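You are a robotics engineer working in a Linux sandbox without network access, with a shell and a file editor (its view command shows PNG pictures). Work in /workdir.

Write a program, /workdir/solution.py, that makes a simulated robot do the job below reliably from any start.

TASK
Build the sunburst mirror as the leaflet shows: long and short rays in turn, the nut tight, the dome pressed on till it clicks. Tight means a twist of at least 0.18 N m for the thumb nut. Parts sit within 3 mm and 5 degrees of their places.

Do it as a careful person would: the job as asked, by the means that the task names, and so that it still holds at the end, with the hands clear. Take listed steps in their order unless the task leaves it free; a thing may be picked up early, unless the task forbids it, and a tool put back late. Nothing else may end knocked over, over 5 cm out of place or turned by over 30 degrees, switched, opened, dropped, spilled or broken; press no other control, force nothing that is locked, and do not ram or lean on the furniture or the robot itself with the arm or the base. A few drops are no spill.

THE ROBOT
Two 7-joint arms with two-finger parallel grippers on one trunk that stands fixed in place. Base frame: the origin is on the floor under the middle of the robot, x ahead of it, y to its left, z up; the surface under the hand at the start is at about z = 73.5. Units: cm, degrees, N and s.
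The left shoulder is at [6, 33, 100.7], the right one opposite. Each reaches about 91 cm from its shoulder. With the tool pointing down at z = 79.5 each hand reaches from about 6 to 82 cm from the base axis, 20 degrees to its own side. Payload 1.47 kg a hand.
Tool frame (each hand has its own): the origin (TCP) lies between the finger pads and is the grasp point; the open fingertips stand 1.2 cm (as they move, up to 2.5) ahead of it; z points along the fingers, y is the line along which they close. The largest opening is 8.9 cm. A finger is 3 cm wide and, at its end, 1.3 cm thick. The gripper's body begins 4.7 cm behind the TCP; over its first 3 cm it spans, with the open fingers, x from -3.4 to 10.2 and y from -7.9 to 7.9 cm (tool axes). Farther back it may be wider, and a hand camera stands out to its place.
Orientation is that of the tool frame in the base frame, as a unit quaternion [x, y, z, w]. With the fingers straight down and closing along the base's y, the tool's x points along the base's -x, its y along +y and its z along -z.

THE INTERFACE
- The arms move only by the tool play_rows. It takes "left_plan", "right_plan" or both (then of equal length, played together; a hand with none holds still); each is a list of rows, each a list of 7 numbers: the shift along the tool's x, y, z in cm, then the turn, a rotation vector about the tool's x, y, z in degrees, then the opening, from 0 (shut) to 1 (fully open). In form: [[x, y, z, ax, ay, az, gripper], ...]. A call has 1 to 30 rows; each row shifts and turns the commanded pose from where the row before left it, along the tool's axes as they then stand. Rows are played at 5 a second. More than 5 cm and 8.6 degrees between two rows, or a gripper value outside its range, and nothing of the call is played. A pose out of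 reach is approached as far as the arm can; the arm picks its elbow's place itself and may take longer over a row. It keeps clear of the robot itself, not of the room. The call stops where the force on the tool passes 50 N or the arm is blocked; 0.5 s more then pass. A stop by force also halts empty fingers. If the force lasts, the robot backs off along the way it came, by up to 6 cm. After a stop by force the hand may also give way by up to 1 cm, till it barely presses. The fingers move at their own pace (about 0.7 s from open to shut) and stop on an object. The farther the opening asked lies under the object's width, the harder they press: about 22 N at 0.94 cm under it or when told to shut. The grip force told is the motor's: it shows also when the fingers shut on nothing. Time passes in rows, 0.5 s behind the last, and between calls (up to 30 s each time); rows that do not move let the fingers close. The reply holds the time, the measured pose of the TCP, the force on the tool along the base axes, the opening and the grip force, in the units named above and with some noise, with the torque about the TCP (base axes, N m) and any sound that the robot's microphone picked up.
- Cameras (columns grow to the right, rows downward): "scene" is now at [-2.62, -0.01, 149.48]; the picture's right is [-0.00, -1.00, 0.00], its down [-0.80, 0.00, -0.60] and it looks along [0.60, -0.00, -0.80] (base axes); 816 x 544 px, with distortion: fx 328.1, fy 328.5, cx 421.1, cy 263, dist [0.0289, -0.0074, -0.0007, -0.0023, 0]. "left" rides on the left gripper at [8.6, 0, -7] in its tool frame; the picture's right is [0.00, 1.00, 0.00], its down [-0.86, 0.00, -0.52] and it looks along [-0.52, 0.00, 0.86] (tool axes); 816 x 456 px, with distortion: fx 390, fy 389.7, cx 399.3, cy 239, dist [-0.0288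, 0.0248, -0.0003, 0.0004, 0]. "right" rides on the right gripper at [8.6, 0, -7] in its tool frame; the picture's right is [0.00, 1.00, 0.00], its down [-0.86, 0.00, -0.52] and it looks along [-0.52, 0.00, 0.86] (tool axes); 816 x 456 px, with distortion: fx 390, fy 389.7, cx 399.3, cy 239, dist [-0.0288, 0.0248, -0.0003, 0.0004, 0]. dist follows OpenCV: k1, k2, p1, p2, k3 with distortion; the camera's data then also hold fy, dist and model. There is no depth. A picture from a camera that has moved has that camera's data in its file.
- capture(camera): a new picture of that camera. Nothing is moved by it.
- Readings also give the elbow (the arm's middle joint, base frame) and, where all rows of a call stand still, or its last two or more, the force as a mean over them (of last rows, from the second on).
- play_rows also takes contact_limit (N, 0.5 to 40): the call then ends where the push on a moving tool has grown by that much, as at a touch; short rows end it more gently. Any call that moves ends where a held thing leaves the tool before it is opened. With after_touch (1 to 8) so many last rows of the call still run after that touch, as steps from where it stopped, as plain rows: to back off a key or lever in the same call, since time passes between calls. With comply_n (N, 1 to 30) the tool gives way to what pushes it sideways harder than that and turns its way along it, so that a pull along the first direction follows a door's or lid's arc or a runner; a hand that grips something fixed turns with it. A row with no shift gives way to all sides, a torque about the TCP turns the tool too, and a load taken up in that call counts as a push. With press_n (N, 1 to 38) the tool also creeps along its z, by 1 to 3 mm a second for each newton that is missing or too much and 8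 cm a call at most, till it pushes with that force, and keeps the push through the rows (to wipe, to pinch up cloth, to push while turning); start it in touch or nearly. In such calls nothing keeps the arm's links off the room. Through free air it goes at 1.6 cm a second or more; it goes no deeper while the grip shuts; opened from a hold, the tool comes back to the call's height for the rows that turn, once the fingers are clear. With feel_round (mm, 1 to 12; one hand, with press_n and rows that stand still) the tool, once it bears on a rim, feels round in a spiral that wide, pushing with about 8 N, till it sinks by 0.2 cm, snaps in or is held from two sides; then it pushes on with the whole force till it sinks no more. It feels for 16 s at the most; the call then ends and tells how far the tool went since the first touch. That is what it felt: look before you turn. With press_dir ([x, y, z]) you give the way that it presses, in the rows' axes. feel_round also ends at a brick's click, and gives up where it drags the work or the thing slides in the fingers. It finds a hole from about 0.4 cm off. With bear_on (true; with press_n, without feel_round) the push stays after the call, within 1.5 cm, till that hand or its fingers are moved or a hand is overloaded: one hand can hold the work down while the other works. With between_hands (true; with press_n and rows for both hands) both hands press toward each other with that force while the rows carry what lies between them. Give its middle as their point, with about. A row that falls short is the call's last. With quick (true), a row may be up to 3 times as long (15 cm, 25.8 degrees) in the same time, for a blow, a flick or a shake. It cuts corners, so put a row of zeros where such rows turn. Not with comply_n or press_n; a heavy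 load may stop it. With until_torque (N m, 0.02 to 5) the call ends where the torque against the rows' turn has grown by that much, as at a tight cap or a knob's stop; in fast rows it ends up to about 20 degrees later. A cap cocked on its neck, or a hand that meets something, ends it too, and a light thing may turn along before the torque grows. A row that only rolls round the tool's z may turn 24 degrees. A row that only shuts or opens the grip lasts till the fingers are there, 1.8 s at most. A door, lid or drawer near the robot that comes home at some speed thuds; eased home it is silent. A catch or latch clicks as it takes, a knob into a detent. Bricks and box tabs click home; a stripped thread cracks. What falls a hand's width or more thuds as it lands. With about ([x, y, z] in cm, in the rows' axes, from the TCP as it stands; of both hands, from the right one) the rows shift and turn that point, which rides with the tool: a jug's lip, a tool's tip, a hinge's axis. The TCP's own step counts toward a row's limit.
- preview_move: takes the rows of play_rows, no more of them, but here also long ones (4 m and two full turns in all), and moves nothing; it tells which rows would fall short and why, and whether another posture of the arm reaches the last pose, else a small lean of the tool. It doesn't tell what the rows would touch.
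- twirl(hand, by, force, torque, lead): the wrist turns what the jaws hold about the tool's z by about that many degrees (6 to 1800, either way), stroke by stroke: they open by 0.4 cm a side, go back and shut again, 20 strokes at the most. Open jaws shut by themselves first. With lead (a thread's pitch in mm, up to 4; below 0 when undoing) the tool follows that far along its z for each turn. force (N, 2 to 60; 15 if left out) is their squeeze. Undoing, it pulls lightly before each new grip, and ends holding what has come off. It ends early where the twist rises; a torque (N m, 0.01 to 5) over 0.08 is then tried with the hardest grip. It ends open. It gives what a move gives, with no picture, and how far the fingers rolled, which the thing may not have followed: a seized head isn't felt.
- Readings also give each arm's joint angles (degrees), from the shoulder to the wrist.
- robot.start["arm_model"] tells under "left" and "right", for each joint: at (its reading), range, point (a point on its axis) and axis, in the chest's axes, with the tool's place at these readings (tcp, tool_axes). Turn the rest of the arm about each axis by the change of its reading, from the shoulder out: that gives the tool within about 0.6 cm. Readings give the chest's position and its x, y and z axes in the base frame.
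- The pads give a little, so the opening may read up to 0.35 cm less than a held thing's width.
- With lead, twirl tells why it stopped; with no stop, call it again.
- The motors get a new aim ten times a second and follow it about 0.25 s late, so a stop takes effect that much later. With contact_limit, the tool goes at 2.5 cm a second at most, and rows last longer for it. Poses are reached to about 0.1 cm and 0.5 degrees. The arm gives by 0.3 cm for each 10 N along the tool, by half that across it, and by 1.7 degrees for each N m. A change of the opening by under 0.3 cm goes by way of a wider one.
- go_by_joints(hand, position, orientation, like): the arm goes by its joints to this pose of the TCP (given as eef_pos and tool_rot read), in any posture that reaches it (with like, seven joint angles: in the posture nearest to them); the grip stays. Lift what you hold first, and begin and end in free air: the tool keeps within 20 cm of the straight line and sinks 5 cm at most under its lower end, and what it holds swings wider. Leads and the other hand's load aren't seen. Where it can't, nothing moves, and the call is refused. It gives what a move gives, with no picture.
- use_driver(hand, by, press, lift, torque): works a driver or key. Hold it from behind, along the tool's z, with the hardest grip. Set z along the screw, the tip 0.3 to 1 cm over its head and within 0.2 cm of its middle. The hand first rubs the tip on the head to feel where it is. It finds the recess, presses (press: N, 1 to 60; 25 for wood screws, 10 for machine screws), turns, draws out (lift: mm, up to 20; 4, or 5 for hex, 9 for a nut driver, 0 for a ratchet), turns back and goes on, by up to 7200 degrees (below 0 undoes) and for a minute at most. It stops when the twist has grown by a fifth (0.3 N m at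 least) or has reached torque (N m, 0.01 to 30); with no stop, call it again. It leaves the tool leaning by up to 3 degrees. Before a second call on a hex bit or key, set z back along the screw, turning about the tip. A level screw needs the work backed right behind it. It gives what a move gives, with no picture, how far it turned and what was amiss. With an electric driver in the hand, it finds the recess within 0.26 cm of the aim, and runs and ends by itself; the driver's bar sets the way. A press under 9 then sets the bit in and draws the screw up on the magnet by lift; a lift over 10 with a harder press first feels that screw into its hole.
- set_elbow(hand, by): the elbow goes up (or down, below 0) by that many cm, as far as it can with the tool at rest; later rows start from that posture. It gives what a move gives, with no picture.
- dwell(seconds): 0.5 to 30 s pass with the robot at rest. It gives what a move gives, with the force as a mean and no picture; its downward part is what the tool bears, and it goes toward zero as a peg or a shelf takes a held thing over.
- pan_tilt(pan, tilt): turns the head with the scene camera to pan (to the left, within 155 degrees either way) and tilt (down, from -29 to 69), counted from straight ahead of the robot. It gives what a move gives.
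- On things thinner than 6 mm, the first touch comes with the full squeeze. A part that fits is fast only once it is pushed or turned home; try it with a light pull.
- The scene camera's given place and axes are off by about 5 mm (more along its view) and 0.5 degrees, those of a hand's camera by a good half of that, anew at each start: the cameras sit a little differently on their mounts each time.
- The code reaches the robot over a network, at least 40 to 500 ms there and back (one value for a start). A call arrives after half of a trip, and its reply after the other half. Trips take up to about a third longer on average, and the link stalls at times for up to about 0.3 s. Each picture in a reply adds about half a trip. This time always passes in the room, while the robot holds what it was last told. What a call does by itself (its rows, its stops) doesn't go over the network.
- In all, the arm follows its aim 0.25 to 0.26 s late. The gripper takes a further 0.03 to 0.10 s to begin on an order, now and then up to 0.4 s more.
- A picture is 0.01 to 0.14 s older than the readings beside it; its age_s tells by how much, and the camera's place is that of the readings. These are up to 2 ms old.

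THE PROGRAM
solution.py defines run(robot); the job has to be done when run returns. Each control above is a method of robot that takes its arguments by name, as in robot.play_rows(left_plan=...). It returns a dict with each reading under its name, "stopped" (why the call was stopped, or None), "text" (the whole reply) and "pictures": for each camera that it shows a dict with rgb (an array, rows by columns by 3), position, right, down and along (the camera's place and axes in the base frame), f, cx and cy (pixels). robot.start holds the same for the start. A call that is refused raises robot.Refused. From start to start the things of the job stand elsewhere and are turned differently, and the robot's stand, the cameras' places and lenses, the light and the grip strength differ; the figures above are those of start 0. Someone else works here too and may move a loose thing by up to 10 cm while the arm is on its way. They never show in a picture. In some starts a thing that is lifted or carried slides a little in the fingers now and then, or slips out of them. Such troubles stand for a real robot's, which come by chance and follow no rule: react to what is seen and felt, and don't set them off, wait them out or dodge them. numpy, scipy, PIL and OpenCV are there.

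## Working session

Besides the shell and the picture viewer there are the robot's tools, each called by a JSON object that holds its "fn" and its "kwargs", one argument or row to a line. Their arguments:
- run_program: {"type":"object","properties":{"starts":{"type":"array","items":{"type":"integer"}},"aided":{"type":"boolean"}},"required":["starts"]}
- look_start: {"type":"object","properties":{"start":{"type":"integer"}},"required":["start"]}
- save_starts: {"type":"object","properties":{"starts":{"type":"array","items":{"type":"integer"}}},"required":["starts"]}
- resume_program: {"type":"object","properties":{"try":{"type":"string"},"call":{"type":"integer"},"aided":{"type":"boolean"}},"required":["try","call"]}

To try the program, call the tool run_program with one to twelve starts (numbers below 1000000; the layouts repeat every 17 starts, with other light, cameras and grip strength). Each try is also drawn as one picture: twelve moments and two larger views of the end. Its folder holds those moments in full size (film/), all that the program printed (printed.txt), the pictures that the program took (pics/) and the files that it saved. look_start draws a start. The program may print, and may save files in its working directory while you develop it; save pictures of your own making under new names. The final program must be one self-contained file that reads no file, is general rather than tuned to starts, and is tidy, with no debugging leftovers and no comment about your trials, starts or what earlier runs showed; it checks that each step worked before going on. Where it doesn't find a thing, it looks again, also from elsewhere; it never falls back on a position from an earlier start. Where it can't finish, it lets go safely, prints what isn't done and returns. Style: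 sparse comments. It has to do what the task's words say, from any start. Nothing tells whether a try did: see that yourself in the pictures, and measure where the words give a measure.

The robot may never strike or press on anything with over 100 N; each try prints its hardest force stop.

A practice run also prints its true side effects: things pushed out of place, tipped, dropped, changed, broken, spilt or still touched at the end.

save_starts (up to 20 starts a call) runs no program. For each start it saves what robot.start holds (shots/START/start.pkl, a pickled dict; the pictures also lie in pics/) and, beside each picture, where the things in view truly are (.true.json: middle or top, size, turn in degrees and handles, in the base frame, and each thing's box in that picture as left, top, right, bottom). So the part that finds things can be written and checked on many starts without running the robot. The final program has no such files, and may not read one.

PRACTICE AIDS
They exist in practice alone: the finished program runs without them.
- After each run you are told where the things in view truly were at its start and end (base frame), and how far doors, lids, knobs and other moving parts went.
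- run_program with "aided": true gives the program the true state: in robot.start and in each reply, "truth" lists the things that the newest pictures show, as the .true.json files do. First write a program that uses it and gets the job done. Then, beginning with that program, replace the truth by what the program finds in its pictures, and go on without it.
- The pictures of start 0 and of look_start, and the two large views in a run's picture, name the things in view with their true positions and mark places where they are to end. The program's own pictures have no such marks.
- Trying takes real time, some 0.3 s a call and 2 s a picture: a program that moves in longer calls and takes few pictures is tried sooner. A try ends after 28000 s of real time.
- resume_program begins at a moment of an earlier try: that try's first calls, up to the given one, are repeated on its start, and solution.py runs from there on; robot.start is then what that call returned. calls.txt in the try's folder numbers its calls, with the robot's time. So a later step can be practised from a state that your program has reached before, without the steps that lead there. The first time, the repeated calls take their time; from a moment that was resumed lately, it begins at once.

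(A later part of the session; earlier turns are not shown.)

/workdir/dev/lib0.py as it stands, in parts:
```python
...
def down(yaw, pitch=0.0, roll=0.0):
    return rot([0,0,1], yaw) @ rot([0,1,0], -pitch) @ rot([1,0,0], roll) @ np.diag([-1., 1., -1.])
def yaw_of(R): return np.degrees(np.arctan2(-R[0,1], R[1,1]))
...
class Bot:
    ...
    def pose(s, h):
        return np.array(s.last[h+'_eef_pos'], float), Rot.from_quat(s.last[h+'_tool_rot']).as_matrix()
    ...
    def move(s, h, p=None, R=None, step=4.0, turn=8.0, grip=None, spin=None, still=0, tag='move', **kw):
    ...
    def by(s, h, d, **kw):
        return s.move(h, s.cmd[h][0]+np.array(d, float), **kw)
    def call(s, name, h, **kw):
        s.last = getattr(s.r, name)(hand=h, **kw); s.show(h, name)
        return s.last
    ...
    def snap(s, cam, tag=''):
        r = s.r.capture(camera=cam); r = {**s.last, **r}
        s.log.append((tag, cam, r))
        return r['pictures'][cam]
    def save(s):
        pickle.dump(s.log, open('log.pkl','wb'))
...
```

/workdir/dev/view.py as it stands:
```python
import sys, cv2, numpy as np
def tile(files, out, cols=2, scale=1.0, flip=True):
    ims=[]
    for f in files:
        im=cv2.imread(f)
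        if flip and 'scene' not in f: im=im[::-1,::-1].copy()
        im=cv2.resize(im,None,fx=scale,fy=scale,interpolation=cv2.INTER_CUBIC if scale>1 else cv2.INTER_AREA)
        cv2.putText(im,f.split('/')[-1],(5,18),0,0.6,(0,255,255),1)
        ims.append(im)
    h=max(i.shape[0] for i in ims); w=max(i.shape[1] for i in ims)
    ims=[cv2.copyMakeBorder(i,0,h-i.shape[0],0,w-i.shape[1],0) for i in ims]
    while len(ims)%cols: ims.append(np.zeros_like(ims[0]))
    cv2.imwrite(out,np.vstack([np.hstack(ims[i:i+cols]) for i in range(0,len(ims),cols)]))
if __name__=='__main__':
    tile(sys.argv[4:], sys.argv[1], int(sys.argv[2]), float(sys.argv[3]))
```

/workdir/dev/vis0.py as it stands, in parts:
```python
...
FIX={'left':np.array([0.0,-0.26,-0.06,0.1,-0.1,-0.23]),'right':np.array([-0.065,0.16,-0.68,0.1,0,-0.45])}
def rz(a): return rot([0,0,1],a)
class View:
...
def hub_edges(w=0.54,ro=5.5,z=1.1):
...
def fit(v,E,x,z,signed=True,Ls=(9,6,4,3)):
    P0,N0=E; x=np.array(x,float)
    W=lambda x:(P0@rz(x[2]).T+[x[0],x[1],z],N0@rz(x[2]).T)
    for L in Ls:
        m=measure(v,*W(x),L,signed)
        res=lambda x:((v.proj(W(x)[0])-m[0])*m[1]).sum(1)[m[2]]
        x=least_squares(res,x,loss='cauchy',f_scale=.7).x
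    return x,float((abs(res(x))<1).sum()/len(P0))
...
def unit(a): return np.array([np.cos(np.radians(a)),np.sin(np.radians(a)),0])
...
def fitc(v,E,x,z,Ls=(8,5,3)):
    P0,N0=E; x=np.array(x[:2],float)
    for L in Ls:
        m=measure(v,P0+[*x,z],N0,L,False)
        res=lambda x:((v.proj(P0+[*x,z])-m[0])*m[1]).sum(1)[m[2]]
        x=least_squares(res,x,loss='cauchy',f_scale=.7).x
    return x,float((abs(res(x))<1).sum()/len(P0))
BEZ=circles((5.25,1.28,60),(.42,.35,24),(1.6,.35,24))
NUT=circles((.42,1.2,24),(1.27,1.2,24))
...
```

View /workdir/runs/007_start0/pics/101_left.png

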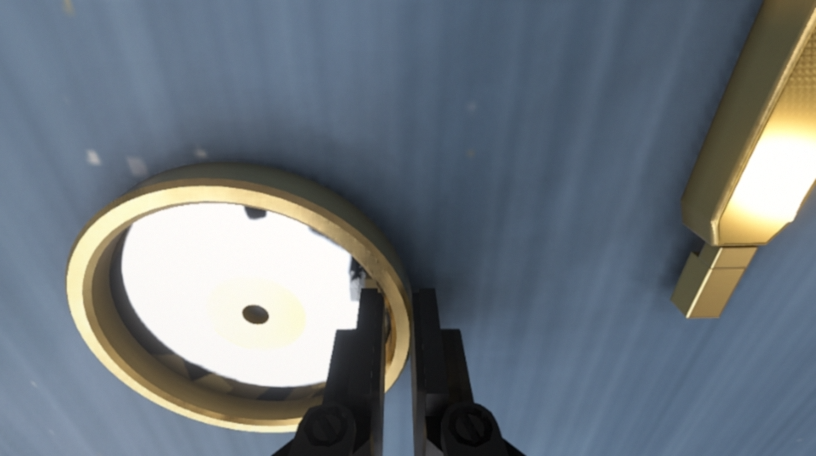

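View /workdir/runs/007_start0/pics/105_left.png

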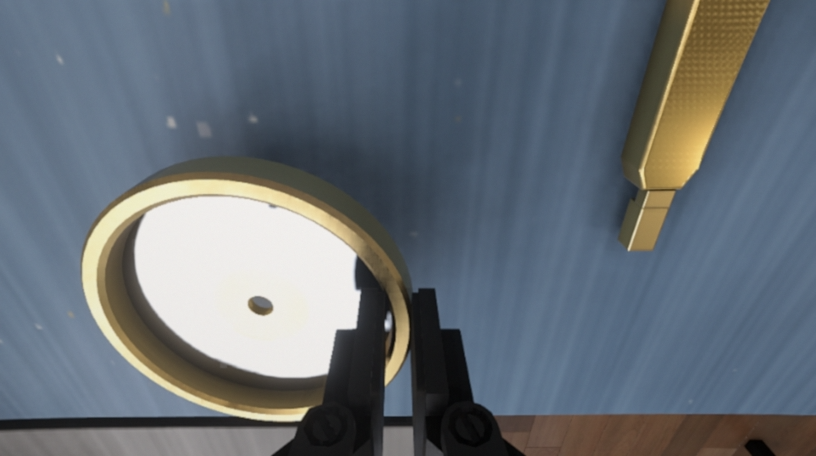

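```bash
cd /workdir; cat > dev/e5.py <<'EOF'
def tr(b,name):
    T=[t for t in b.r.capture(camera='scene')['truth'] if name in t['name']]
    print('truth',[(t['name'],t['centre'],t.get('yaw')) for t in T]); return T
def run(robot):
    b = Bot(robot); L='left'; Rr='right'
    hub=np.array([54.7,2.18,-80.1]); E=hub_edges()
    c=np.array([70.4,40.8,0]); yaw=90
    b.move(L, c+1*unit(yaw)+[0,0,84], down(yaw), grip=.72)
    x,q=fitc(View(b.snap(L,'bez'),FIX[L]),BEZ,c,73.5); print('bez',x,q); c[:2]=x
    b.move(L, c+[0,0,78])
    b.move(L, c+[0,0,75.6], step=.2, contact_limit=4, tag='floor')
    b.by(L,[0,0,.05],still=4,tag='tare')
    b.snap(L,'in')
    b.move(L, grip=1, still=4, tag='grip'); z0=b.pose(L)[0][2]
    b.snap(L,'gripped')
    b.by(L,[0,0,4],tag='lift'); b.by(L,[0,0,0],still=6,tag='weigh')
    def inhand(E,off):
        v=View(b.snap(L,'lifted'),FIX[L]); p,R=b.pose(L); y=yaw_of(R)
        x,q=fitc(v,E,p+rz(y)@off,73.5+p[2]-z0); d=rz(-y)@[x[0]-p[0],x[1]-p[1],0]; print('inhand',d,q); return d
    d=inhand(BEZ,[0,0,0])
    H=np.array([hub[0],hub[1],0])
    b.move(L,H-rz(yaw)@d+[0,9,z0+5],down(yaw)); 
    hub,q=fit(View(b.snap(L,'hub'),FIX[L]),E,hub,73.5); print('hub',hub,q); H=np.array([hub[0],hub[1],0])
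    b.move(L,H-rz(yaw)@d+[0,0,z0+3.3],down(yaw)); d=inhand(BEZ,d)
    for dx in (.25,.12,0):
        b.move(L,H-rz(yaw)@d+[dx,0,z0+3.2],down(yaw))
        b.by(L,[0,0,-2.1],step=.15,contact_limit=3,tag='down'); h=b.pose(L)[0][2]-z0; print('height',h)
        inhand(BEZ,d)
        if h<1.6: break
        b.by(L,[0,0,.5])
    b.move(L,grip=.7,still=3); b.by(L,[0,0,7]); b.snap(L,'placed')
    tr(b,'')
    n=np.array([49.3,-8.6,0]); yaw=160
    b.move(L,n+unit(yaw)*1.5+[0,0,83],down(yaw),grip=.5)
    x,q=fitc(View(b.snap(L,'nut'),FIX[L]),NUT,n,73.5); print('nut',x,q); n[:2]=x
    b.move(L,n+[0,0,78]); b.move(L,n+[0,0,76.3],step=.5,contact_limit=5)
    b.move(L, grip=0, still=3, tag='grip'); z0=b.pose(L)[0][2]
    b.by(L,[0,0,4],tag='lift'); d=inhand(NUT,[0,0,0])
    b.move(L,H+unit(yaw)*4+[0,0,z0+4],down(yaw))
    x,q=fitc(View(b.snap(L,'bez'),FIX[L]),BEZ,H,74.85,Ls=(20,12,8,5,3)); print('bez',x,q)
    b.save()
EOF
cat dev/lib0.py dev/vis0.py dev/e5.py > solution.py; cat shots/0/pics/000_scene.true.json | head -50
```

```text
{"time_s": 0.0, "things": [{"name": "slotted mirror hub", "centre": [55.0, 2.2, 74.9], "size": [11.2, 11.2, 2.8], "yaw": -81.0, "tilt": 0, "foot_top_z": [73.5, 76.2], "box": [394, 240, 433, 273]}, {"name": "long gold ray", "centre": [59.9, 13.8, 74.2], "size": [10.9, 2.1, 1.4], "yaw": 8.0, "tilt": 0, "foot_top_z": [73.5, 74.9], "box": [370, 228, 378, 258]}, {"name": "short silver ray", "centre": [43.7, -17.4, 74.2], "size": [7.7, 1.7, 1.4], "yaw": -112.0, "tilt": 0, "foot_top_z": [73.5, 74.9], "box": [471, 281, 500, 294]}, {"name": "long gold ray", "centre": [47.8, 22.3, 74.2], "size": [10.9, 2.1, 1.4], "yaw": 136.0, "tilt": 0, "foot_top_z": [73.5, 74.9], "box": [324, 263, 357, 291]}, {"name": "short silver ray", "centre": [43.8, -36.8, 74.2], "size":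 [7.7, 1.7, 1.4], "yaw": 32.0, "tilt": 0, "foot_top_z": [73.5, 74.9], "box": [546, 276, 570, 298]}, {"name": "long gold ray", "centre": [46.8, 32.3, 74.2], "size": [10.9, 2.1, 1.4], "yaw": -11.0, "tilt": 0, "foot_top_z": [73.5, 74.9], "box": [292, 263, 312, 298]}, {"name": "short silver ray", "centre": [36.2, -27.4, 74.2], "size": [7.7, 1.7, 1.4], "yaw": 90.0, "tilt": 0, "foot_top_z": [73.5, 74.9], "box": [512, 308, 545, 317]}, {"name": "long gold ray", "centre": [56.2, 34.9, 74.2], "size": [10.9, 2.1, 1.4], "yaw": -89.0, "tilt": 0, "foot_top_z": [73.5, 74.9], "box": [281, 249, 320, 258]}, {"name": "short silver ray", "centre": [44.8, 0.7, 74.2], "size": [7.7, 1.7, 1.4], "yaw": 69.0, "tilt": 0, "foot_top_z": [73.5, 74.9], "box": [405, 279, 433, 291]}, {"name": "long gold ray", "centre": [69.7, 6.4, 74.2], "size": [10.9, 2.1, 1.4], "yaw": 170.0, "tilt": 0, "foot_top_z": [73.5, 74.9], "box": [394, 205, 405, 233]}, {"name": "short silver ray", "centre": [38.4, 2.8, 74.2], "size": [7.7, 1.7, 1.4], "yaw": -68.0, "tilt": 0, "foot_top_z": [73.5, 74.9], "box": [396, 299, 424, 313]}, {"name": "long gold ray", "centre": [76.0, 22.9, 74.2], "size": [10.9, 2.1, 1.4], "yaw": -171.0, "tilt": 0, "foot_top_z": [73.5, 74.9], "box": [347, 205, 354, 219]}, {"name": "short silver ray", "centre": [52.1, -31.9, 74.2], "size": [7.7, 1.7, 1.4], "yaw": -98.0, "tilt": 0, "foot_top_z": [73.5, 74.9], "box": [519, 258, 547, 267]}, {"name": "round mirror bezel", "centre": [70.4, 40.8, 74.2], "size": [10.6, 10.6, 1.4], "yaw": -119.0, "tilt": 0, "foot_top_z": [73.5, 74.9], "box": [272, 205, 309, 232]}, {"name": "thumb nut", "centre": [49.3, -8.6, 74.1], "size": [3.0, 3.0, 1.2], "yaw": 120.0, "tilt": 0, "foot_top_z": [73.5, 74.7], "box": [446, 266, 456, 277]}, {"name": "mirror dome", "centre": [53.0, -20.8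, 74.6], "size": [5.5, 5.5, 2.3], "yaw": 110.0, "tilt": 0, "foot_top_z": [73.5, 75.8], "box": [484, 251, 503, 270]}]}
```

{"fn": "resume_program", "kwargs": {
  "try": "006_start0",
  "call": 76,
  "aided": true
}}

```text
start 0: the program ran to its end; ended at 133 s after 31 calls; force stops 0; side effects: sun nut is still touched; picture: runs/008_start0/film.png
truly, at the start (base frame, cm): slotted mirror hub middle [55.0, 2.2, 74.9], turned -81.0 degrees; long gold ray middle [59.9, 13.8, 74.2], turned 8.0 degrees; short silver ray middle [43.7, -17.4, 74.2], turned -112.0 degrees; long gold ray middle [47.8, 22.3, 74.2], turned 136.0 degrees; short silver ray middle [43.8, -36.8, 74.2], turned 32.0 degrees; long gold ray middle [46.8, 32.3, 74.2], turned -11.0 degrees; short silver ray middle [36.2, -27.4, 74.2], turned 90.0 degrees; long gold ray middle [56.2, 34.9, 74.2], turned -89.0 degrees; short silver ray middle [44.8, 0.7, 74.2], turned 69.0 degrees; long gold ray middle [69.7, 6.4, 74.2], turned 170.0 degrees; short silver ray middle [38.4, 2.8, 74.2], turned -68.0 degrees; long gold ray middle [76.0, 22.9, 74.2], turned -171.0 degrees; short silver ray middle [52.1, -31.9, 74.2], turned -98.0 degrees; round mirror bezel middle [70.4, 40.8, 74.2], turned -119.0 degrees; thumb nut middle [49.3, -8.6, 74.1], turned 120.0 degrees; mirror dome middle [53.0, -20.8, 74.6], turned 110.0 degrees
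truly, at the end (base frame, cm): slotted mirror hub middle [54.7, 2.2, 74.9], turned -80.0 degrees; long gold ray middle [59.9, 13.8, 74.2], turned 8.0 degrees; short silver ray middle [43.7, -17.4, 74.2], turned -112.0 degrees; long gold ray middle [49.2, 8.8, 74.2], turned 130.0 degrees; short silver ray middle [43.8, -36.8, 74.2], turned 32.0 degrees; long gold ray middle [46.8, 32.3, 74.2], turned -11.0 degrees; short silver ray middle [36.2, -27.4, 74.2], turned 90.0 degrees; long gold ray middle [56.2, 34.9, 74.2], turned -89.0 degrees; short silver ray middle [44.8, 0.7, 74.2], turned 69.0 degrees; short silver ray middle [38.4, 2.8, 74.2], turned -68.0 degrees; long gold ray middle [76.0, 22.9, 74.2], turned -171.0 degrees; short silver ray middle [52.1, -31.9, 74.2], turned -98.0 degrees; round mirror bezel middle [70.5, 40.8, 74.2], turned -120.0 degrees; thumb nut middle [51.3, 3.6, 78.1], turned 120.0 degrees; mirror dome middle [53.0, -20.8, 74.6], turned 110.0 degrees; black mirror tile middle [42.8, -49.8, 74.2], turned 80.0 degrees
op 8.85 0.1 j [ 31  35   2 101  -1  45 -57] el [ 24.  22. 122.] t 116.9 
height 1.3299999999999983
inhand [0.01320446 0.13721078 0.        ] 0.14814814814814814
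move l [54.96  1.94 78.12] err [ 0.01 -0.06  0.24] [-0.2  0.5  0. ] F [0.0, 0.1, -0.3] T [-0.02, -0.02, 0.01] op 6.2 0.1 j [ 31  35   2 101  -1  45 -57] el [ 24.  22. 122.] t 119.3 
move l [55.15  1.93 85.17] err [ 0.2  -0.07  0.29] [-0.2  0.5  0. ] F [0.1, 0.3, -0.2] T [0.0, 0.0, -0.03] op 6.2 0.0 j [ 30  28   2  98  -1  54 -57] el [ 22.  24. 124.] t 120.4 
truth [('slotted mirror hub', [54.7, 2.2, 74.9], -80.0), ('long gold ray', [59.9, 13.8, 74.2], 8.0), ('short silver ray', [43.7, -17.4, 74.2], -112.0), ('long gold ray', [49.2, 8.8, 74.2], 130.0), ('short silver ray', [43.8, -36.8, 74.2], 32.0), ('long gold ray', [46.8, 32.3, 74.2], -11.0), ('short silver ray', [36.2, -27.4, 74.2], 90.0), ('long gold ray', [56.2, 34.9, 74.2], -89.0), ('short silver ray', [44.8, 0.7, 74.2], 69.0), ('long gold ray', [69.7, 6.4, 74.2], 170.0), ('short silver ray', [38.4, 2.8, 74.2], -68.0), ('long gold ray', [76.0, 22.9, 74.2], -171.0), ('short silver ray', [52.1, -31.9, 74.2], -98.0), ('round mirror bezel', [70.5, 40.8, 74.2], -120.0), ('thumb nut', [49.3, -8.6, 74.1], 120.0), ('mirror dome', [53.0, -20.8, 74.6], 110.0)]
move l [47.92 -8.13 83.2 ] err [ 0.03 -0.04  0.2 ] [-0.1  0.2  0.4] F [0.0, 0.6, -0.1] T [-0.02, 0.01, 0.0] op 4.49 0.1 j [50 31 -6 98  4 52 22] el [ 19.  19. 123.] t 124.0 
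nut [49.26829251 -8.53938886] 0.8333333333333334
move l [49.3  -8.53 78.16] err [0.03 0.01 0.16] [-0.1  0.2  0.3] F [-0.2, 0.6, 0.1] T [0.0, 0.01, 0.01] op 4.49 0.0 j [50 38 -7 95  6 47 20] el [ 21.  17. 120.] t 125.6 
move l [49.25 -8.49 76.55] err [-0.02  0.05  0.25] [-0.1  0.2  0.3] F [-0.5, 0.1, -0.5] T [0.01, -0.01, 0.02] op 4.49 0.0 j [50 40 -7 96  7 45 20] el [ 21.  16. 120.] t 127.1 
grip l [49.29 -8.51 76.57] err [0.02 0.03 0.27] [-0.1  0.2  0.3] F [0.1, -0.1, -1.1] T [0.01, 0.0, 0.03] op 2.97 22.0 j [50 40 -7 95  7 45 20] el [ 21.  16. 120.] t 129.0 
lift l [49.42 -8.5  80.69] err [0.15 0.04 0.39] [-0.2  0.2  0.3] F [-0.1, -1.5, 0.6] T [0.01, 0.0, -0.01] op 2.97 22.1 j [50 36 -7 95  6 50 20] el [ 20.  17. 121.] t 130.1 
inhand [-0.11223293 -0.01909871  0.        ] 0.8333333333333334
move l [51.2   3.66 80.56] err [ 0.21  0.06 -0.01] [-0.2  0.6  0.2] F [-0.8, -0.4, -0.4] T [-0.05, -0.05, -0.01] op 2.97 21.4 j [ 41  26  -9 111   6  44   9] el [ 20.  22. 125.] t 132.7 
bez [54.84633672  2.20174984] 0.12962962962962962
```

```bash
cd /workdir; cut -c1-260 runs/008_start0/printed.txt | head -20; python3 dev/view.py tmp/a.png 2 1 $(ls runs/008_start0/pics/*left.png | tail -11 | head -4)
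```

```text
move l [70.24 42.   84.17] err [-0.16  0.2   0.17] [ 0.2  0.1 -0.2] F [0.2, -0.2, 0.0] T [-0.02, 0.0, 0.0] op 6.39 0.0 j [  -5   42   -4   77    3   61 -100] el [ 30.  36. 119.] t 94.2 
bez [70.46701753 40.75926742] 0.5277777777777778
move l [70.41 41.04 78.16] err [-0.06  0.28  0.16] [ 0.2  0.1 -0.2] F [0.1, -0.4, 1.0] T [-0.02, 0.04, 0.0] op 6.39 0.0 j [  -3   47   -5   79    5   54 -100] el [ 31.  35. 117.] t 95.7 
floor l [70.5  40.88 76.73] err [0.03 0.12 1.13] [ 0.4 -0.4 -0.2] F [-0.5, 0.6, 0.9] T [-0.01, 0.01, -0.01] op 6.39 0.0 j [ -3  48  -5  79   4  52 -99] el [ 31.  35. 116.] t 98.7 ['stopped in row 12 (left hand): TOUCH']
tare l [70.49 40.87 76.73] err [-0.01 -0.01 -0.05] [0.  0.2 0. ] F [0.0, -0.3, 0.4] T [0.02, 0.02, 0.01] op 6.39 0.1 j [ -3  49  -5  79   5  52 -99] el [ 31.  35. 116.] t 100.4 
grip l [70.48 40.87 76.78] err [-0.02 -0.01  0.  ] [0.  0.5 0.1] F [0.2, 0.6, -0.5] T [0.0, -0.01, -0.01] op 8.85 0.1 j [ -3  49  -5  79   4  53 -99] el [ 32.  35. 116.] t 102.6 
lift l [70.57 40.82 80.51] err [ 0.07 -0.06 -0.27] [-0.2  0.5  0.1] F [0.2, -0.4, 0.3] T [-0.03, -0.01, -0.03] op 8.85 0.1 j [ -3  46  -5  78   4  57 -99] el [ 30.  35. 117.] t 104.6 
weigh l [70.63 40.8  80.65] err [ 0.13 -0.08 -0.13] [-0.2  0.5  0.1] F [-1.6, 0.5, 0.1] T [-0.02, 0.0, 0.0] op 8.85 0.0 j [ -3  46  -5  77   4  57 -99] el [ 30.  35. 117.] t 107.4 
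inhand [0.07825374 0.06016842 0.        ] 0.1388888888888889
move l [54.57 11.16 81.98] err [-0.19  0.06  0.2 ] [-0.1  0.6  0.2] F [1.0, 0.1, 0.2] T [0.0, 0.04, -0.02] op 8.85 0.1 j [ 22  23   2 112  -1  45 -65] el [ 21.  27. 126.] t 110.3 
hub [ 54.75143782   2.23407827 -80.19589596] 0.2850877192982456
move l [54.83  2.2  80.28] err [0.02 0.04 0.2 ] [0.  0.6 0. ] F [-0.2, 0.1, -0.6] T [-0.04, 0.0, -0.01] op 8.85 0.1 j [ 31  32   2 101  -1  48 -57] el [ 23.  23. 123.] t 112.1 
inhand [ 0.23736667 -0.05627851  0.        ] 0.12037037037037036
move l [54.99  1.96 80.21] err [ 0.04 -0.04  0.23] [-0.1  0.6  0. ] F [0.2, -0.1, 0.4] T [0.01, 0.02, 0.03] op 8.85 0.1 j [ 31  33   2 100  -1  48 -57] el [ 23.  22. 123.] t 113.4 
down l [54.96  1.94 78.11] err [ 0.01 -0.06  0.23] [-0.2  0.5  0. ] F [0.1, 0.6, 0.8] T [0.01, 0.02, -0.02] op 8.85 0.1 j [ 31  35   2 101  -1  45 -57] el [ 24.  22. 122.] t 116.9 
height 1.3299999999999983
inhand [0.01320446 0.13721078 0.        ] 0.14814814814814814
move l [54.96  1.94 78.12] err [ 0.01 -0.06  0.24] [-0.2  0.5  0. ] F [0.0, 0.1, -0.3] T [-0.02, -0.02, 0.01] op 6.2 0.1 j [ 31  35   2 101  -1  45 -57] el [ 24.  22. 122.] t 119.3 
move l [55.15  1.93 85.17] err [ 0.2  -0.07  0.29] [-0.2  0.5  0. ] F [0.1, 0.3, -0.2] T [0.0, 0.0, -0.03] op 6.2 0.0 j [ 30  28   2  98  -1  54 -57] el [ 22.  24. 124.] t 120.4 
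truth [('slotted mirror hub', [54.7, 2.2, 74.9], -80.0), ('long gold ray', [59.9, 13.8, 74.2], 8.0), ('short silver ray', [43.7, -17.4, 74.2], -112.0), ('long gold ray', [49.2, 8.8, 74.2], 130.0), ('short silver ray', [43.8, -36.8, 74.2], 32.0), ('long gold ra
```

View /workdir/tmp/a.png

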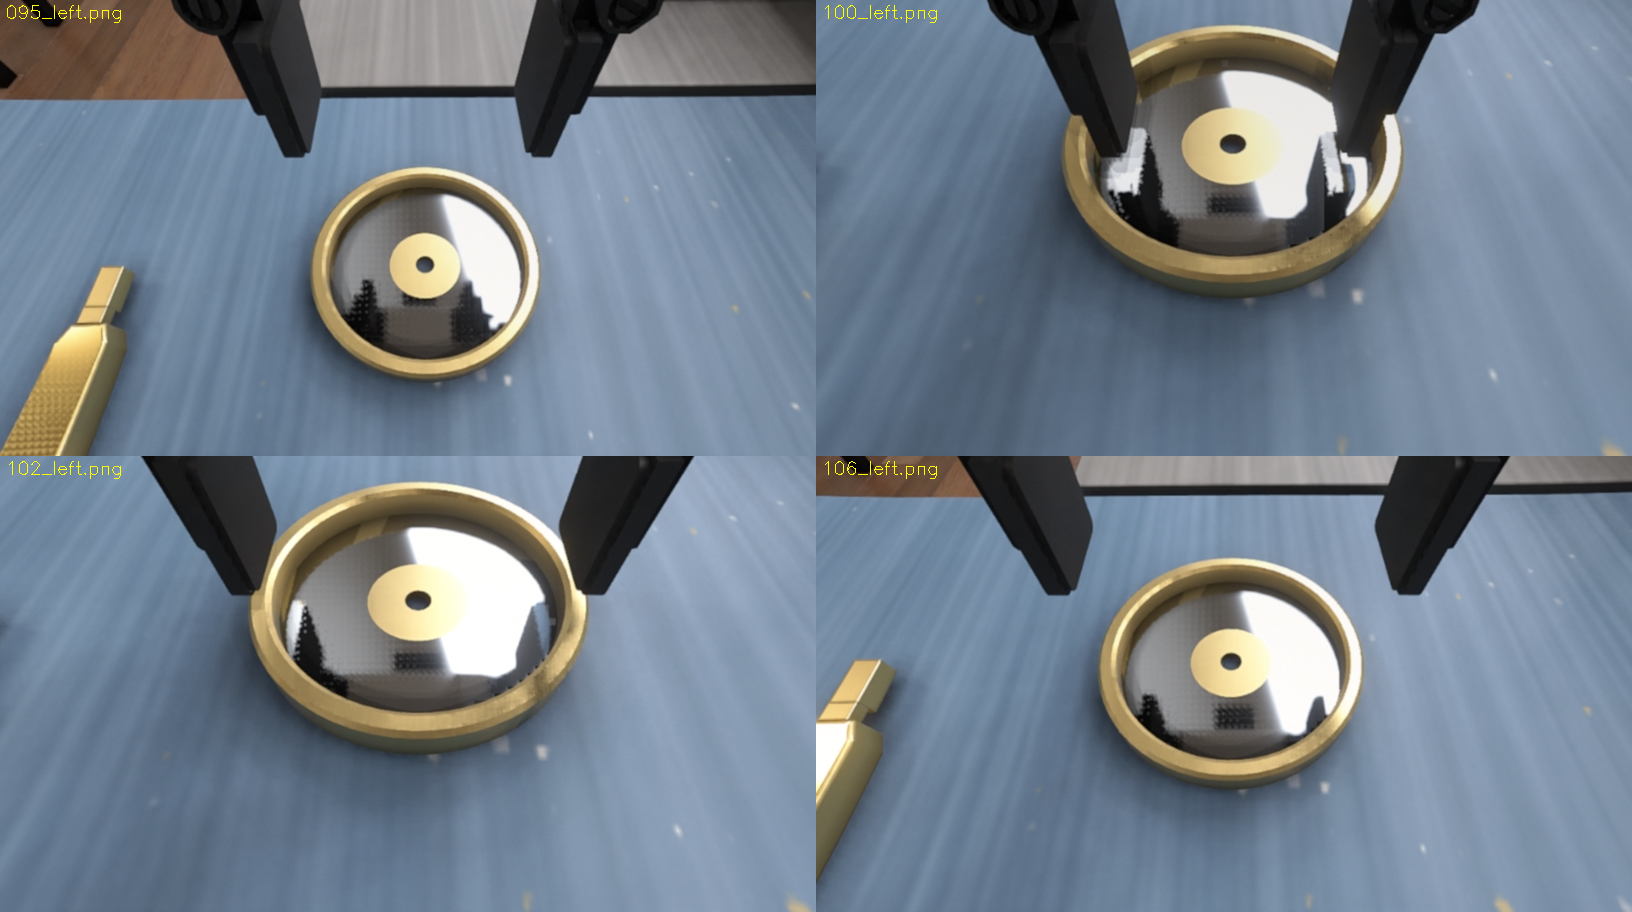

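```bash
cd /workdir; sed -i 's/grip=.72)/grip=.56)/; s/b.move(L,grip=.7,still=3)/b.move(L,grip=.56,still=3)/' dev/e5.py; cat dev/lib0.py dev/vis0.py dev/e5.py > solution.py
```

```text
(no output)
```

{"fn": "resume_program", "kwargs": {
  "try": "006_start0",
  "call": 76,
  "aided": true
}}

```text
start 0: the program ran to its end; ended at 149 s after 40 calls; force stops 0; side effects: sun nut is still touched; picture: runs/009_start0/film.png
truly, at the start (base frame, cm): slotted mirror hub middle [55.0, 2.2, 74.9], turned -81.0 degrees; long gold ray middle [59.9, 13.8, 74.2], turned 8.0 degrees; short silver ray middle [43.7, -17.4, 74.2], turned -112.0 degrees; long gold ray middle [47.8, 22.3, 74.2], turned 136.0 degrees; short silver ray middle [43.8, -36.8, 74.2], turned 32.0 degrees; long gold ray middle [46.8, 32.3, 74.2], turned -11.0 degrees; short silver ray middle [36.2, -27.4, 74.2], turned 90.0 degrees; long gold ray middle [56.2, 34.9, 74.2], turned -89.0 degrees; short silver ray middle [44.8, 0.7, 74.2], turned 69.0 degrees; long gold ray middle [69.7, 6.4, 74.2], turned 170.0 degrees; short silver ray middle [38.4, 2.8, 74.2], turned -68.0 degrees; long gold ray middle [76.0, 22.9, 74.2], turned -171.0 degrees; short silver ray middle [52.1, -31.9, 74.2], turned -98.0 degrees; round mirror bezel middle [70.4, 40.8, 74.2], turned -119.0 degrees; thumb nut middle [49.3, -8.6, 74.1], turned 120.0 degrees; mirror dome middle [53.0, -20.8, 74.6], turned 110.0 degrees
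truly, at the end (base frame, cm): slotted mirror hub middle [54.7, 2.2, 74.9], turned -80.0 degrees; long gold ray middle [60.0, 14.0, 74.2], turned 4.0 degrees; short silver ray middle [43.7, -17.4, 74.2], turned -112.0 degrees; long gold ray middle [49.2, 8.8, 74.2], turned 130.0 degrees; short silver ray middle [43.8, -36.8, 74.2], turned 32.0 degrees; long gold ray middle [46.8, 32.3, 74.2], turned -11.0 degrees; short silver ray middle [36.2, -27.4, 74.2], turned 90.0 degrees; long gold ray middle [56.2, 34.9, 74.2], turned -89.0 degrees; short silver ray middle [44.8, 0.7, 74.2], turned 69.0 degrees; short silver ray middle [38.4, 2.8, 74.2], turned -68.0 degrees; short silver ray middle [52.1, -31.9, 74.2], turned -98.0 degrees; round mirror bezel middle [56.3, 7.8, 75.3], turned -132.0 degrees; thumb nut middle [51.1, 3.7, 78.0], turned 120.0 degrees; mirror dome middle [53.0, -20.8, 74.6], turned 110.0 degrees; black mirror tile middle [42.8, -49.8, 74.2], turned 80.0 degrees; silver mirror tile middle [42.8, -58.1, 74.2], turned 86.0 degrees
4.63  2.46 78.23] err [-0.04 -0.01  0.  ] [ 0.   0.2 -0. ] F [-0.3, 0.2, -0.5] T [-0.03, 0.04, 0.0] op 9.05 0.0 j [ 30  33   2 103  -2  44 -57] el [ 24.  23. 122.] t 129.0 
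move l [54.86  2.37 78.8 ] err [ 0.19 -0.1   0.57] [-0.2 -0.3  0. ] F [-0.9, 1.0, 8.3] T [0.03, 0.02, -0.02] op 5.16 1.6 j [ 30  33   2 103  -2  44 -57] el [ 24.  23. 122.] t 135.3 
move l [54.64  2.58 85.2 ] err [-0.03  0.11 -0.03] [0. 0. 0.] F [-0.4, 1.0, 0.3] T [0.01, -0.01, 0.01] op 4.99 0.0 j [ 29  27   3 101  -1  52 -57] el [ 21.  24. 124.] t 136.6 
truth [('slotted mirror hub', [54.7, 2.2, 74.9], -80.0), ('long gold ray', [59.9, 13.8, 74.2], 8.0), ('short silver ray', [43.7, -17.4, 74.2], -112.0), ('long gold ray', [49.2, 8.8, 74.2], 130.0), ('short silver ray', [43.8, -36.8, 74.2], 32.0), ('long gold ray', [46.8, 32.3, 74.2], -11.0), ('short silver ray', [36.2, -27.4, 74.2], 90.0), ('long gold ray', [56.2, 34.9, 74.2], -89.0), ('short silver ray', [44.8, 0.7, 74.2], 69.0), ('long gold ray', [69.7, 6.4, 74.2], 170.0), ('short silver ray', [38.4, 2.8, 74.2], -68.0), ('long gold ray', [76.0, 22.9, 74.2], -171.0), ('short silver ray', [52.1, -31.9, 74.2], -98.0), ('round mirror bezel', [54.5, 2.6, 76.8], -122.0), ('thumb nut', [49.3, -8.6, 74.1], 120.0), ('mirror dome', [53.0, -20.8, 74.6], 110.0)]
move l [47.93 -8.06 82.98] err [ 0.04  0.03 -0.02] [0.2 0.2 0.2] F [0.1, -0.6, 0.3] T [-0.02, 0.02, -0.01] op 4.41 0.0 j [49 31 -6 98  4 52 22] el [ 19.  19. 123.] t 139.8 
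nut [49.29832085 -8.53382752] 0.7916666666666666
move l [49.26 -8.51 77.98] err [-0.04  0.02 -0.02] [ 0.2  0.2 -0. ] F [0.4, 0.5, -0.4] T [0.0, -0.02, 0.03] op 4.41 0.0 j [48 38 -5 95  4 47 21] el [ 21.  17. 120.] t 141.4 
move l [49.27 -8.52 76.24] err [-0.03  0.01 -0.06] [ 0.   0.2 -0. ] F [-0.5, 0.8, -0.1] T [0.02, -0.02, -0.03] op 4.41 0.1 j [48 40 -5 95  4 45 21] el [ 22.  16. 120.] t 142.9 
grip l [49.26 -8.51 76.22] err [-0.04  0.02 -0.08] [ 0.   0.2 -0. ] F [-0.1, 0.2, -0.6] T [0.01, 0.0, 0.01] op 2.97 21.8 j [48 40 -5 95  4 45 21] el [ 22.  16. 120.] t 144.7 
lift l [49.28 -8.65 80.13] err [-0.02 -0.12 -0.17] [ 0.2  0.2 -0. ] F [0.0, 0.6, 0.2] T [0.04, -0.02, 0.01] op 2.97 22.3 j [50 36 -7 94  5 50 21] el [ 21.  17. 121.] t 146.3 
inhand [-0.08524632 -0.02124517  0.        ] 0.875
move l [51.    3.7  80.13] err [ 0.01  0.13 -0.09] [ 0.   0.2 -0. ] F [-0.8, -0.4, -0.3] T [0.0, 0.05, 0.01] op 2.97 21.6 j [ 41  26  -8 112   5  43   9] el [ 20.  22. 124.] t 148.9 
bez [54.84466464  2.19761264] 0.12962962962962962
```

```bash
cd /workdir; cut -c1-260 runs/009_start0/printed.txt; python3 dev/view.py tmp/a.png 3 .66 $(ls runs/009_start0/pics/*left.png | awk -F/ '$4>"094"')
```

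```text
move l [70.2  41.97 84.2 ] err [-0.2   0.17  0.2 ] [ 0.3  0.3 -0.3] F [0.5, 0.0, 0.0] T [-0.04, 0.02, 0.0] op 4.99 0.0 j [  -5   42   -4   77    3   61 -100] el [ 30.  36. 119.] t 94.0 
bez [70.45850963 40.76504134] 0.5185185185185185
move l [70.46 41.07 78.21] err [0.   0.3  0.21] [ 0.3  0.2 -0.2] F [0.0, -0.4, 0.6] T [-0.02, 0.03, 0.0] op 4.99 0.0 j [  -3   48   -5   78    4   54 -100] el [ 31.  35. 117.] t 96.3 
floor l [70.57 40.88 76.17] err [0.11 0.11 0.57] [ 0.3  0.2 -0.2] F [-0.9, 1.4, 2.6] T [-0.05, 0.02, -0.02] op 4.99 0.0 j [ -3  50  -5  78   4  52 -99] el [ 32.  35. 116.] t 99.6 
tare l [70.6  40.89 76.16] err [0.14 0.12 0.51] [ 0.2  0.1 -0.2] F [-1.2, 0.0, 3.0] T [-0.08, 0.0, 0.01] op 5.05 0.6 j [  -3   50   -5   78    4   52 -100] el [ 32.  35. 116.] t 101.3 
grip l [70.56 40.9  75.94] err [0.1  0.13 0.29] [ 0.3  0.2 -0.2] F [0.8, 0.2, -0.3] T [-0.04, 0.0, 0.0] op 9.07 0.0 j [  -3   50   -5   78    4   52 -100] el [ 31.  35. 116.] t 104.5 
lift l [70.52 40.79 79.61] err [ 0.06  0.02 -0.04] [ 0.2  0.3 -0.3] F [-1.0, 0.5, -1.7] T [-0.03, -0.01, -0.03] op 9.04 0.1 j [ -3  46  -5  78   4  56 -99] el [ 31.  35. 117.] t 105.7 
weigh l [70.62 40.83 79.84] err [0.16 0.06 0.19] [ 0.2  0.1 -0.3] F [0.2, -0.3, -0.8] T [0.0, 0.0, 0.0] op 9.08 0.0 j [ -4  46  -5  78   4  56 -99] el [ 31.  35. 117.] t 107.8 
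inhand [-0.18162914 -0.11733165  0.        ] 0.1111111111111111
move l [54.42 11.53 81.13] err [-0.16  0.17  0.19] [ 0.3 -0.  -0.1] F [0.7, 0.7, -1.2] T [-0.04, 0.01, -0.01] op 9.08 0.2 j [ 25  23  -1 114   0  43 -66] el [ 21.  26. 126.] t 110.8 
hub [ 54.75009147   2.20100931 -79.8686993 ] 0.2807017543859649
move l [54.58  2.6  79.3 ] err [-0.05  0.22  0.06] [ 0.4  0.2 -0.2] F [-0.1, 0.8, 0.0] T [-0.04, 0.01, 0.06] op 9.08 0.1 j [ 31  32   2 102  -2  46 -57] el [ 23.  22. 123.] t 112.6 
inhand [-0.20319648 -0.10056256  0.        ] 0.07407407407407407
move l [54.92  2.51 79.22] err [0.02 0.11 0.08] [ 0.2  0.1 -0.2] F [0.5, -0.2, -0.8] T [0.0, -0.01, 0.0] op 9.08 0.0 j [ 30  33   2 102  -1  46 -57] el [ 23.  22. 122.] t 113.8 
down l [54.91  2.47 77.74] err [0.01 0.07 0.7 ] [ 0.2  0.1 -0.2] F [-0.8, 0.1, 0.4] T [-0.02, 0.02, -0.05] op 9.08 0.1 j [ 30  34   2 102  -2  44 -57] el [ 24.  23. 122.] t 117.1 ['stopped in row 13 (left hand): TOUCH']
height 1.7999999999999972
inhand [-0.14421813  0.00602925  0.        ] 0.14814814814814814
move l [54.93  2.52 78.14] err [ 0.02  0.05 -0.1 ] [0.1 0.1 0. ] F [1.1, -0.5, -1.4] T [-0.02, -0.01, 0.0] op 9.05 0.0 j [ 30  34   2 102  -2  44 -57] el [ 24.  23. 122.] t 118.4 
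move l [54.81  2.33 79.15] err [ 0.04 -0.07  0.01] [ 0.2 -0.   0.3] F [0.2, -0.4, -0.4] T [-0.03, 0.0, -0.02] op 9.05 0.1 j [ 31  33   2 102  -2  45 -56] el [ 23.  23. 122.] t 119.5 
down l [54.77  2.37 77.74] err [ 0.   -0.03  0.7 ] [ 0.2 -0.   0.3] F [-0.1, 0.3, 0.6] T [0.01, -0.03, -0.02] op 9.09 0.1 j [ 30  34   2 102  -2  44 -56] el [ 24.  22. 122.] t 122.5 ['stopped in row 12 (left hand): TOUCH']
height 1.7999999999999972
inhand [-0.12252778 -0.0532751   0.        ] 0.19444444444444445
move l [54.71  2.4  78.16] err [-0.06  0.03 -0.08] [0.1 0.1 0. ] F [0.2, 0.2, -0.6] T [-0.01, 0.02, 0.01] op 9.03 0.0 j [ 30  34   2 102  -2  44 -56] el [ 23.  22. 122.] t 123.7 
move l [54.58  2.44 79.14] err [-0.07  0.04  0.  ] [-0.3  0.2 -0.2] F [-0.7, -0.4, -0.3] T [-0.04, -0.01, -0.01] op 9.03 0.0 j [ 30  32   2 103  -1  45 -57] el [ 23.  23. 123.] t 124.7 
down l [54.67  2.47 77.73] err [0.02 0.07 0.69] [-0.3  0.  -0.2] F [0.1, -0.1, 0.6] T [0.01, 0.02, -0.03] op 9.08 0.1 j [ 30  34   2 103  -2  43 -57] el [ 24.  23. 122.] t 127.8 ['stopped in row 12 (left hand): TOUCH']
height 1.7900000000000063
inhand [-0.13984845 -0.01312731  0.        ] 0.19444444444444445
move l [54.63  2.46 78.23] err [-0.04 -0.01  0.  ] [ 0.   0.2 -0. ] F [-0.3, 0.2, -0.5] T [-0.03, 0.04, 0.0] op 9.05 0.0 j [ 30  33   2 103  -2  44 -57] el [ 24.  23. 122.] t 129.0 
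move l [54.86  2.37 78.8 ] err [ 0.19 -0.1   0.57] [-0.2 -0.3  0. ] F [-0.9, 1.0, 8.3] T [0.03, 0.02, -0.02] op 5.16 1.6 j [ 30  33   2 103  -2  44 -57] el [ 24.  23. 122.] t 135.3 
move l [54.64  2.58 85.2 ] err [-0.03  0.11 -0.03] [0. 0. 0.] F [-0.4, 1.0, 0.3] T [0.01, -0.01, 0.01] op 4.99 0.0 j [ 29  27   3 101  -1  52 -57] el [ 21.  24. 124.] t 136.6 
truth [('slotted mirror hub', [54.7, 2.2, 74.9], -80.0), ('long gold ray', [59.9, 13.8, 74.2], 8.0), ('short silver ray', [43.7, -17.4, 74.2], -112.0), ('long gold ray', [49.2, 8.8, 74.2], 130.0), ('short silver ray', [43.8, -36.8, 74.2], 32.0), ('long gold ra
move l [47.93 -8.06 82.98] err [ 0.04  0.03 -0.02] [0.2 0.2 0.2] F [0.1, -0.6, 0.3] T [-0.02, 0.02, -0.01] op 4.41 0.0 j [49 31 -6 98  4 52 22] el [ 19.  19. 123.] t 139.8 
nut [49.29832085 -8.53382752] 0.7916666666666666
move l [49.26 -8.51 77.98] err [-0.04  0.02 -0.02] [ 0.2  0.2 -0. ] F [0.4, 0.5, -0.4] T [0.0, -0.02, 0.03] op 4.41 0.0 j [48 38 -5 95  4 47 21] el [ 21.  17. 120.] t 141.4 
move l [49.27 -8.52 76.24] err [-0.03  0.01 -0.06] [ 0.   0.2 -0. ] F [-0.5, 0.8, -0.1] T [0.02, -0.02, -0.03] op 4.41 0.1 j [48 40 -5 95  4 45 21] el [ 22.  16. 120.] t 142.9 
grip l [49.26 -8.51 76.22] err [-0.04  0.02 -0.08] [ 0.   0.2 -0. ] F [-0.1, 0.2, -0.6] T [0.01, 0.0, 0.01] op 2.97 21.8 j [48 40 -5 95  4 45 21] el [ 22.  16. 120.] t 144.7 
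lift l [49.28 -8.65 80.13] err [-0.02 -0.12 -0.17] [ 0.2  0.2 -0. ] F [0.0, 0.6, 0.2] T [0.04, -0.02, 0.01] op 2.97 22.3 j [50 36 -7 94  5 50 21] el [ 21.  17. 121.] t 146.3 
inhand [-0.08524632 -0.02124517  0.        ] 0.875
move l [51.    3.7  80.13] err [ 0.01  0.13 -0.09] [ 0.   0.2 -0. ] F [-0.8, -0.4, -0.3] T [0.0, 0.05, 0.01] op 2.97 21.6 j [ 41  26  -8 112   5  43   9] el [ 20.  22. 124.] t 148.9 
bez [54.84466464  2.19761264] 0.12962962962962962
```

View /workdir/tmp/a.png

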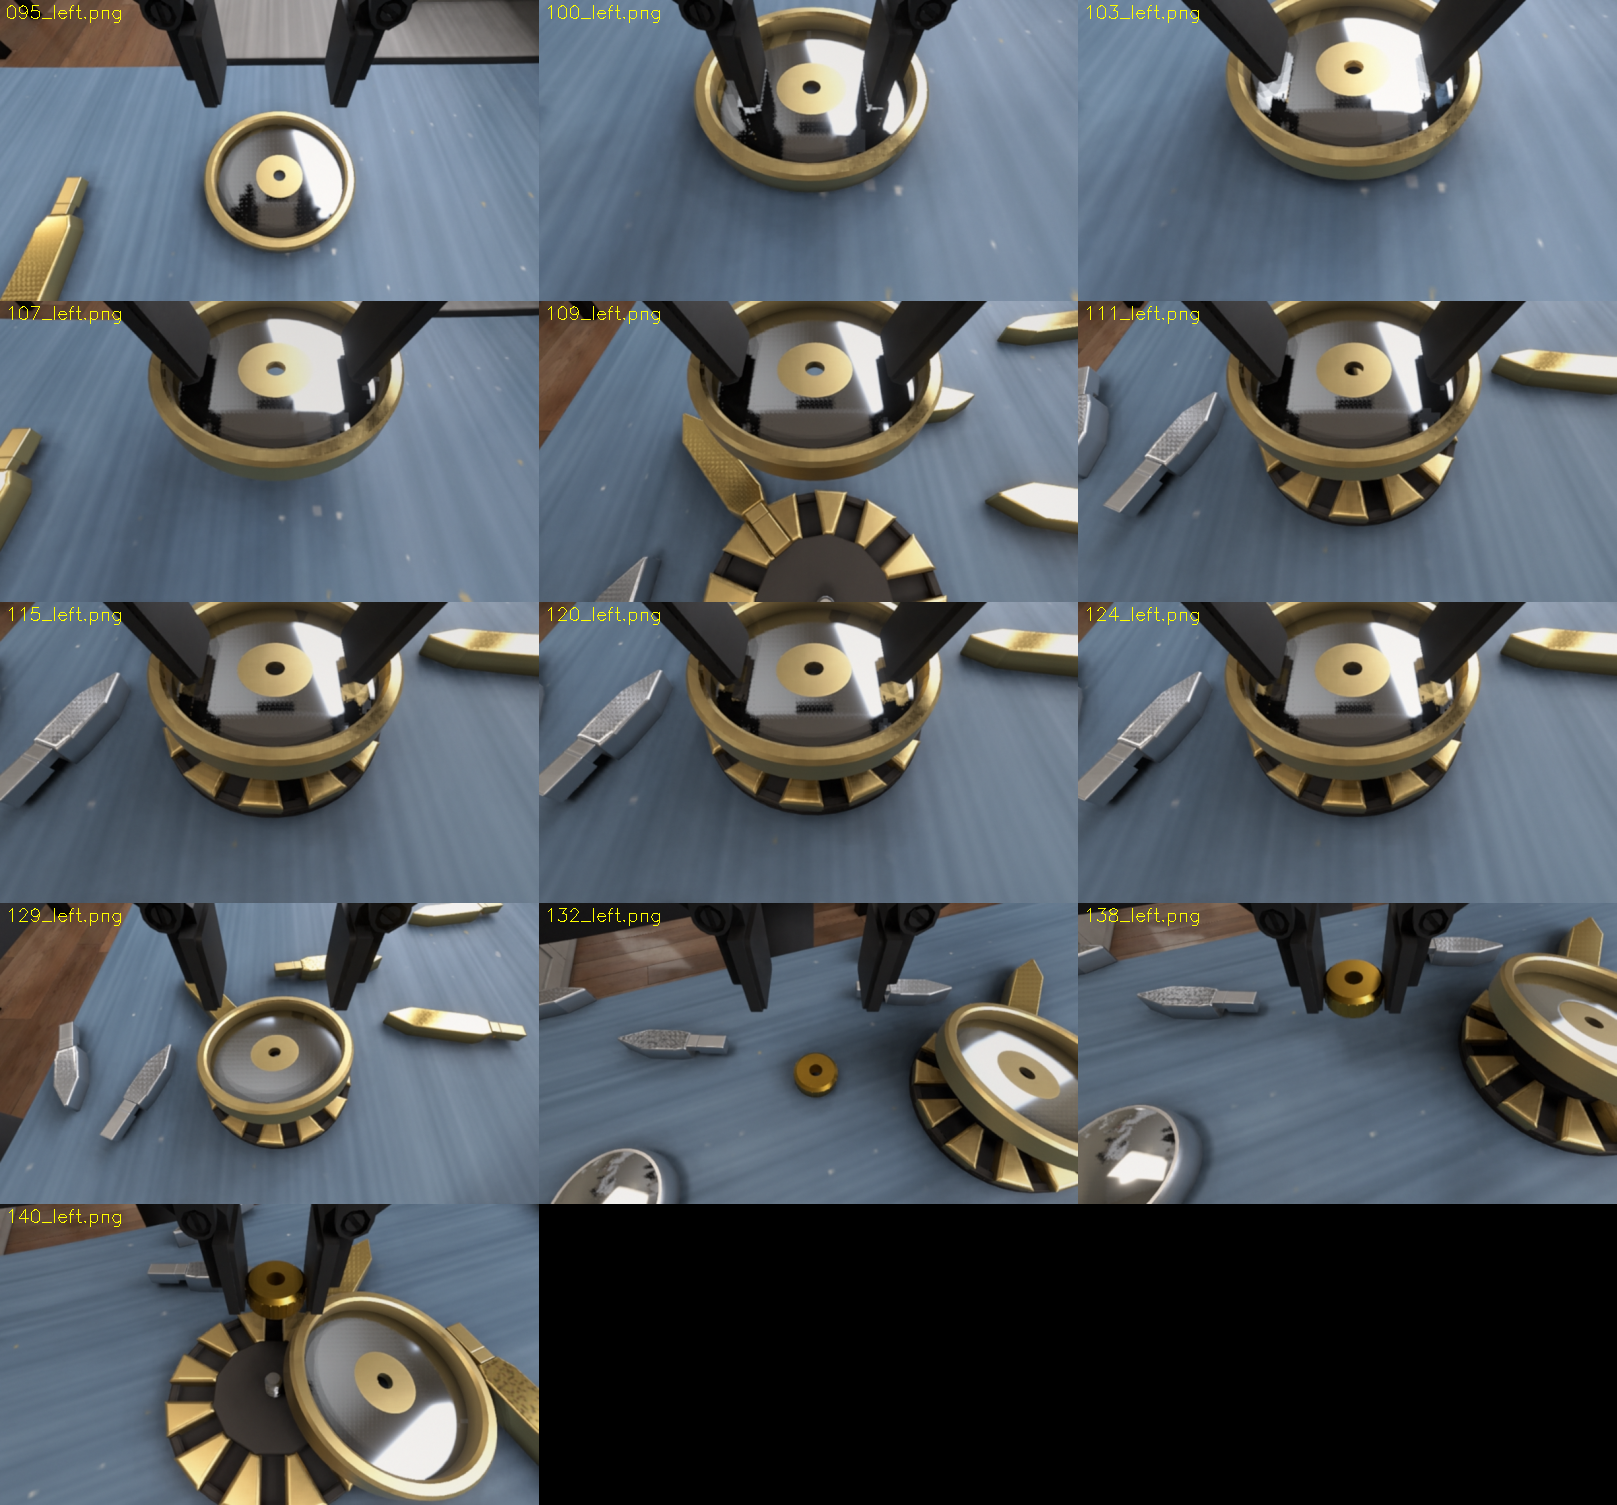

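```bash
cd /workdir; cat > dev/e6.py <<'EOF'
def tr(b,name,cam='left'):
    b.snap(cam,name); T=[t for t in b.log[-1][2]['truth'] if name in t['name']]
    p=b.pose('left')[0]
    print('truth',[(t['name'],t['centre'],np.round(np.array(t['centre'])-p,2),t.get('yaw'),t.get('tilt')) for t in T]); return T
def run(robot):
    b = Bot(robot); L='left'; Rr='right'
    c=np.array([70.46,40.76,0]); yaw=90
    for g in (.74,.8,.87):
        b.move(L, c+[0,0,80], down(yaw), grip=.6)
        b.move(L, c+[0,0,76.6], step=.5, contact_limit=4, tag='floor')
        b.by(L,[0,0,-.8], step=.1, contact_limit=2, tag='floor')
        b.move(L, grip=g, still=4, tag='grip'); z0=b.pose(L)[0][2]
        tr(b,'bezel')
        b.by(L,[0,0,1],tag='lift'); tr(b,'bezel')
        b.by(L,[-8,0,0]); b.by(L,[8,0,0]); b.by(L,[0,0,0],still=10); tr(b,'bezel')
        b.by(L,[0,0,-1.5], step=.1, contact_limit=3, tag='put')
        b.by(L,[0,0,.3]); b.move(L,grip=.6,still=3); b.by(L,[0,0,4]); c[:2]=tr(b,'bezel')[0]['centre'][:2]
    side=unit(yaw+90)
    b.move(L, c+4.8*side+[0,0,80], down(yaw), grip=.25)
    b.move(L, c+4.8*side+[0,0,76.9], step=.5, contact_limit=5)
    b.by(L,[0,0,-.8], step=.1, contact_limit=2, tag='floor')
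    b.by(L,[0,0,.05])
    b.move(L, grip=0, still=3, tag='grip'); tr(b,'bezel')
    b.by(L,[0,0,2],tag='lift'); tr(b,'bezel')
    b.by(L,[-8,0,0]); b.by(L,[8,0,0]); b.by(L,[0,0,0],still=10); tr(b,'bezel')
    b.call('dwell',L) if 0 else robot.dwell(seconds=20); tr(b,'bezel')
    b.save()
EOF
cat dev/lib0.py dev/vis0.py dev/e6.py > solution.py
```

```text
(no output)
```

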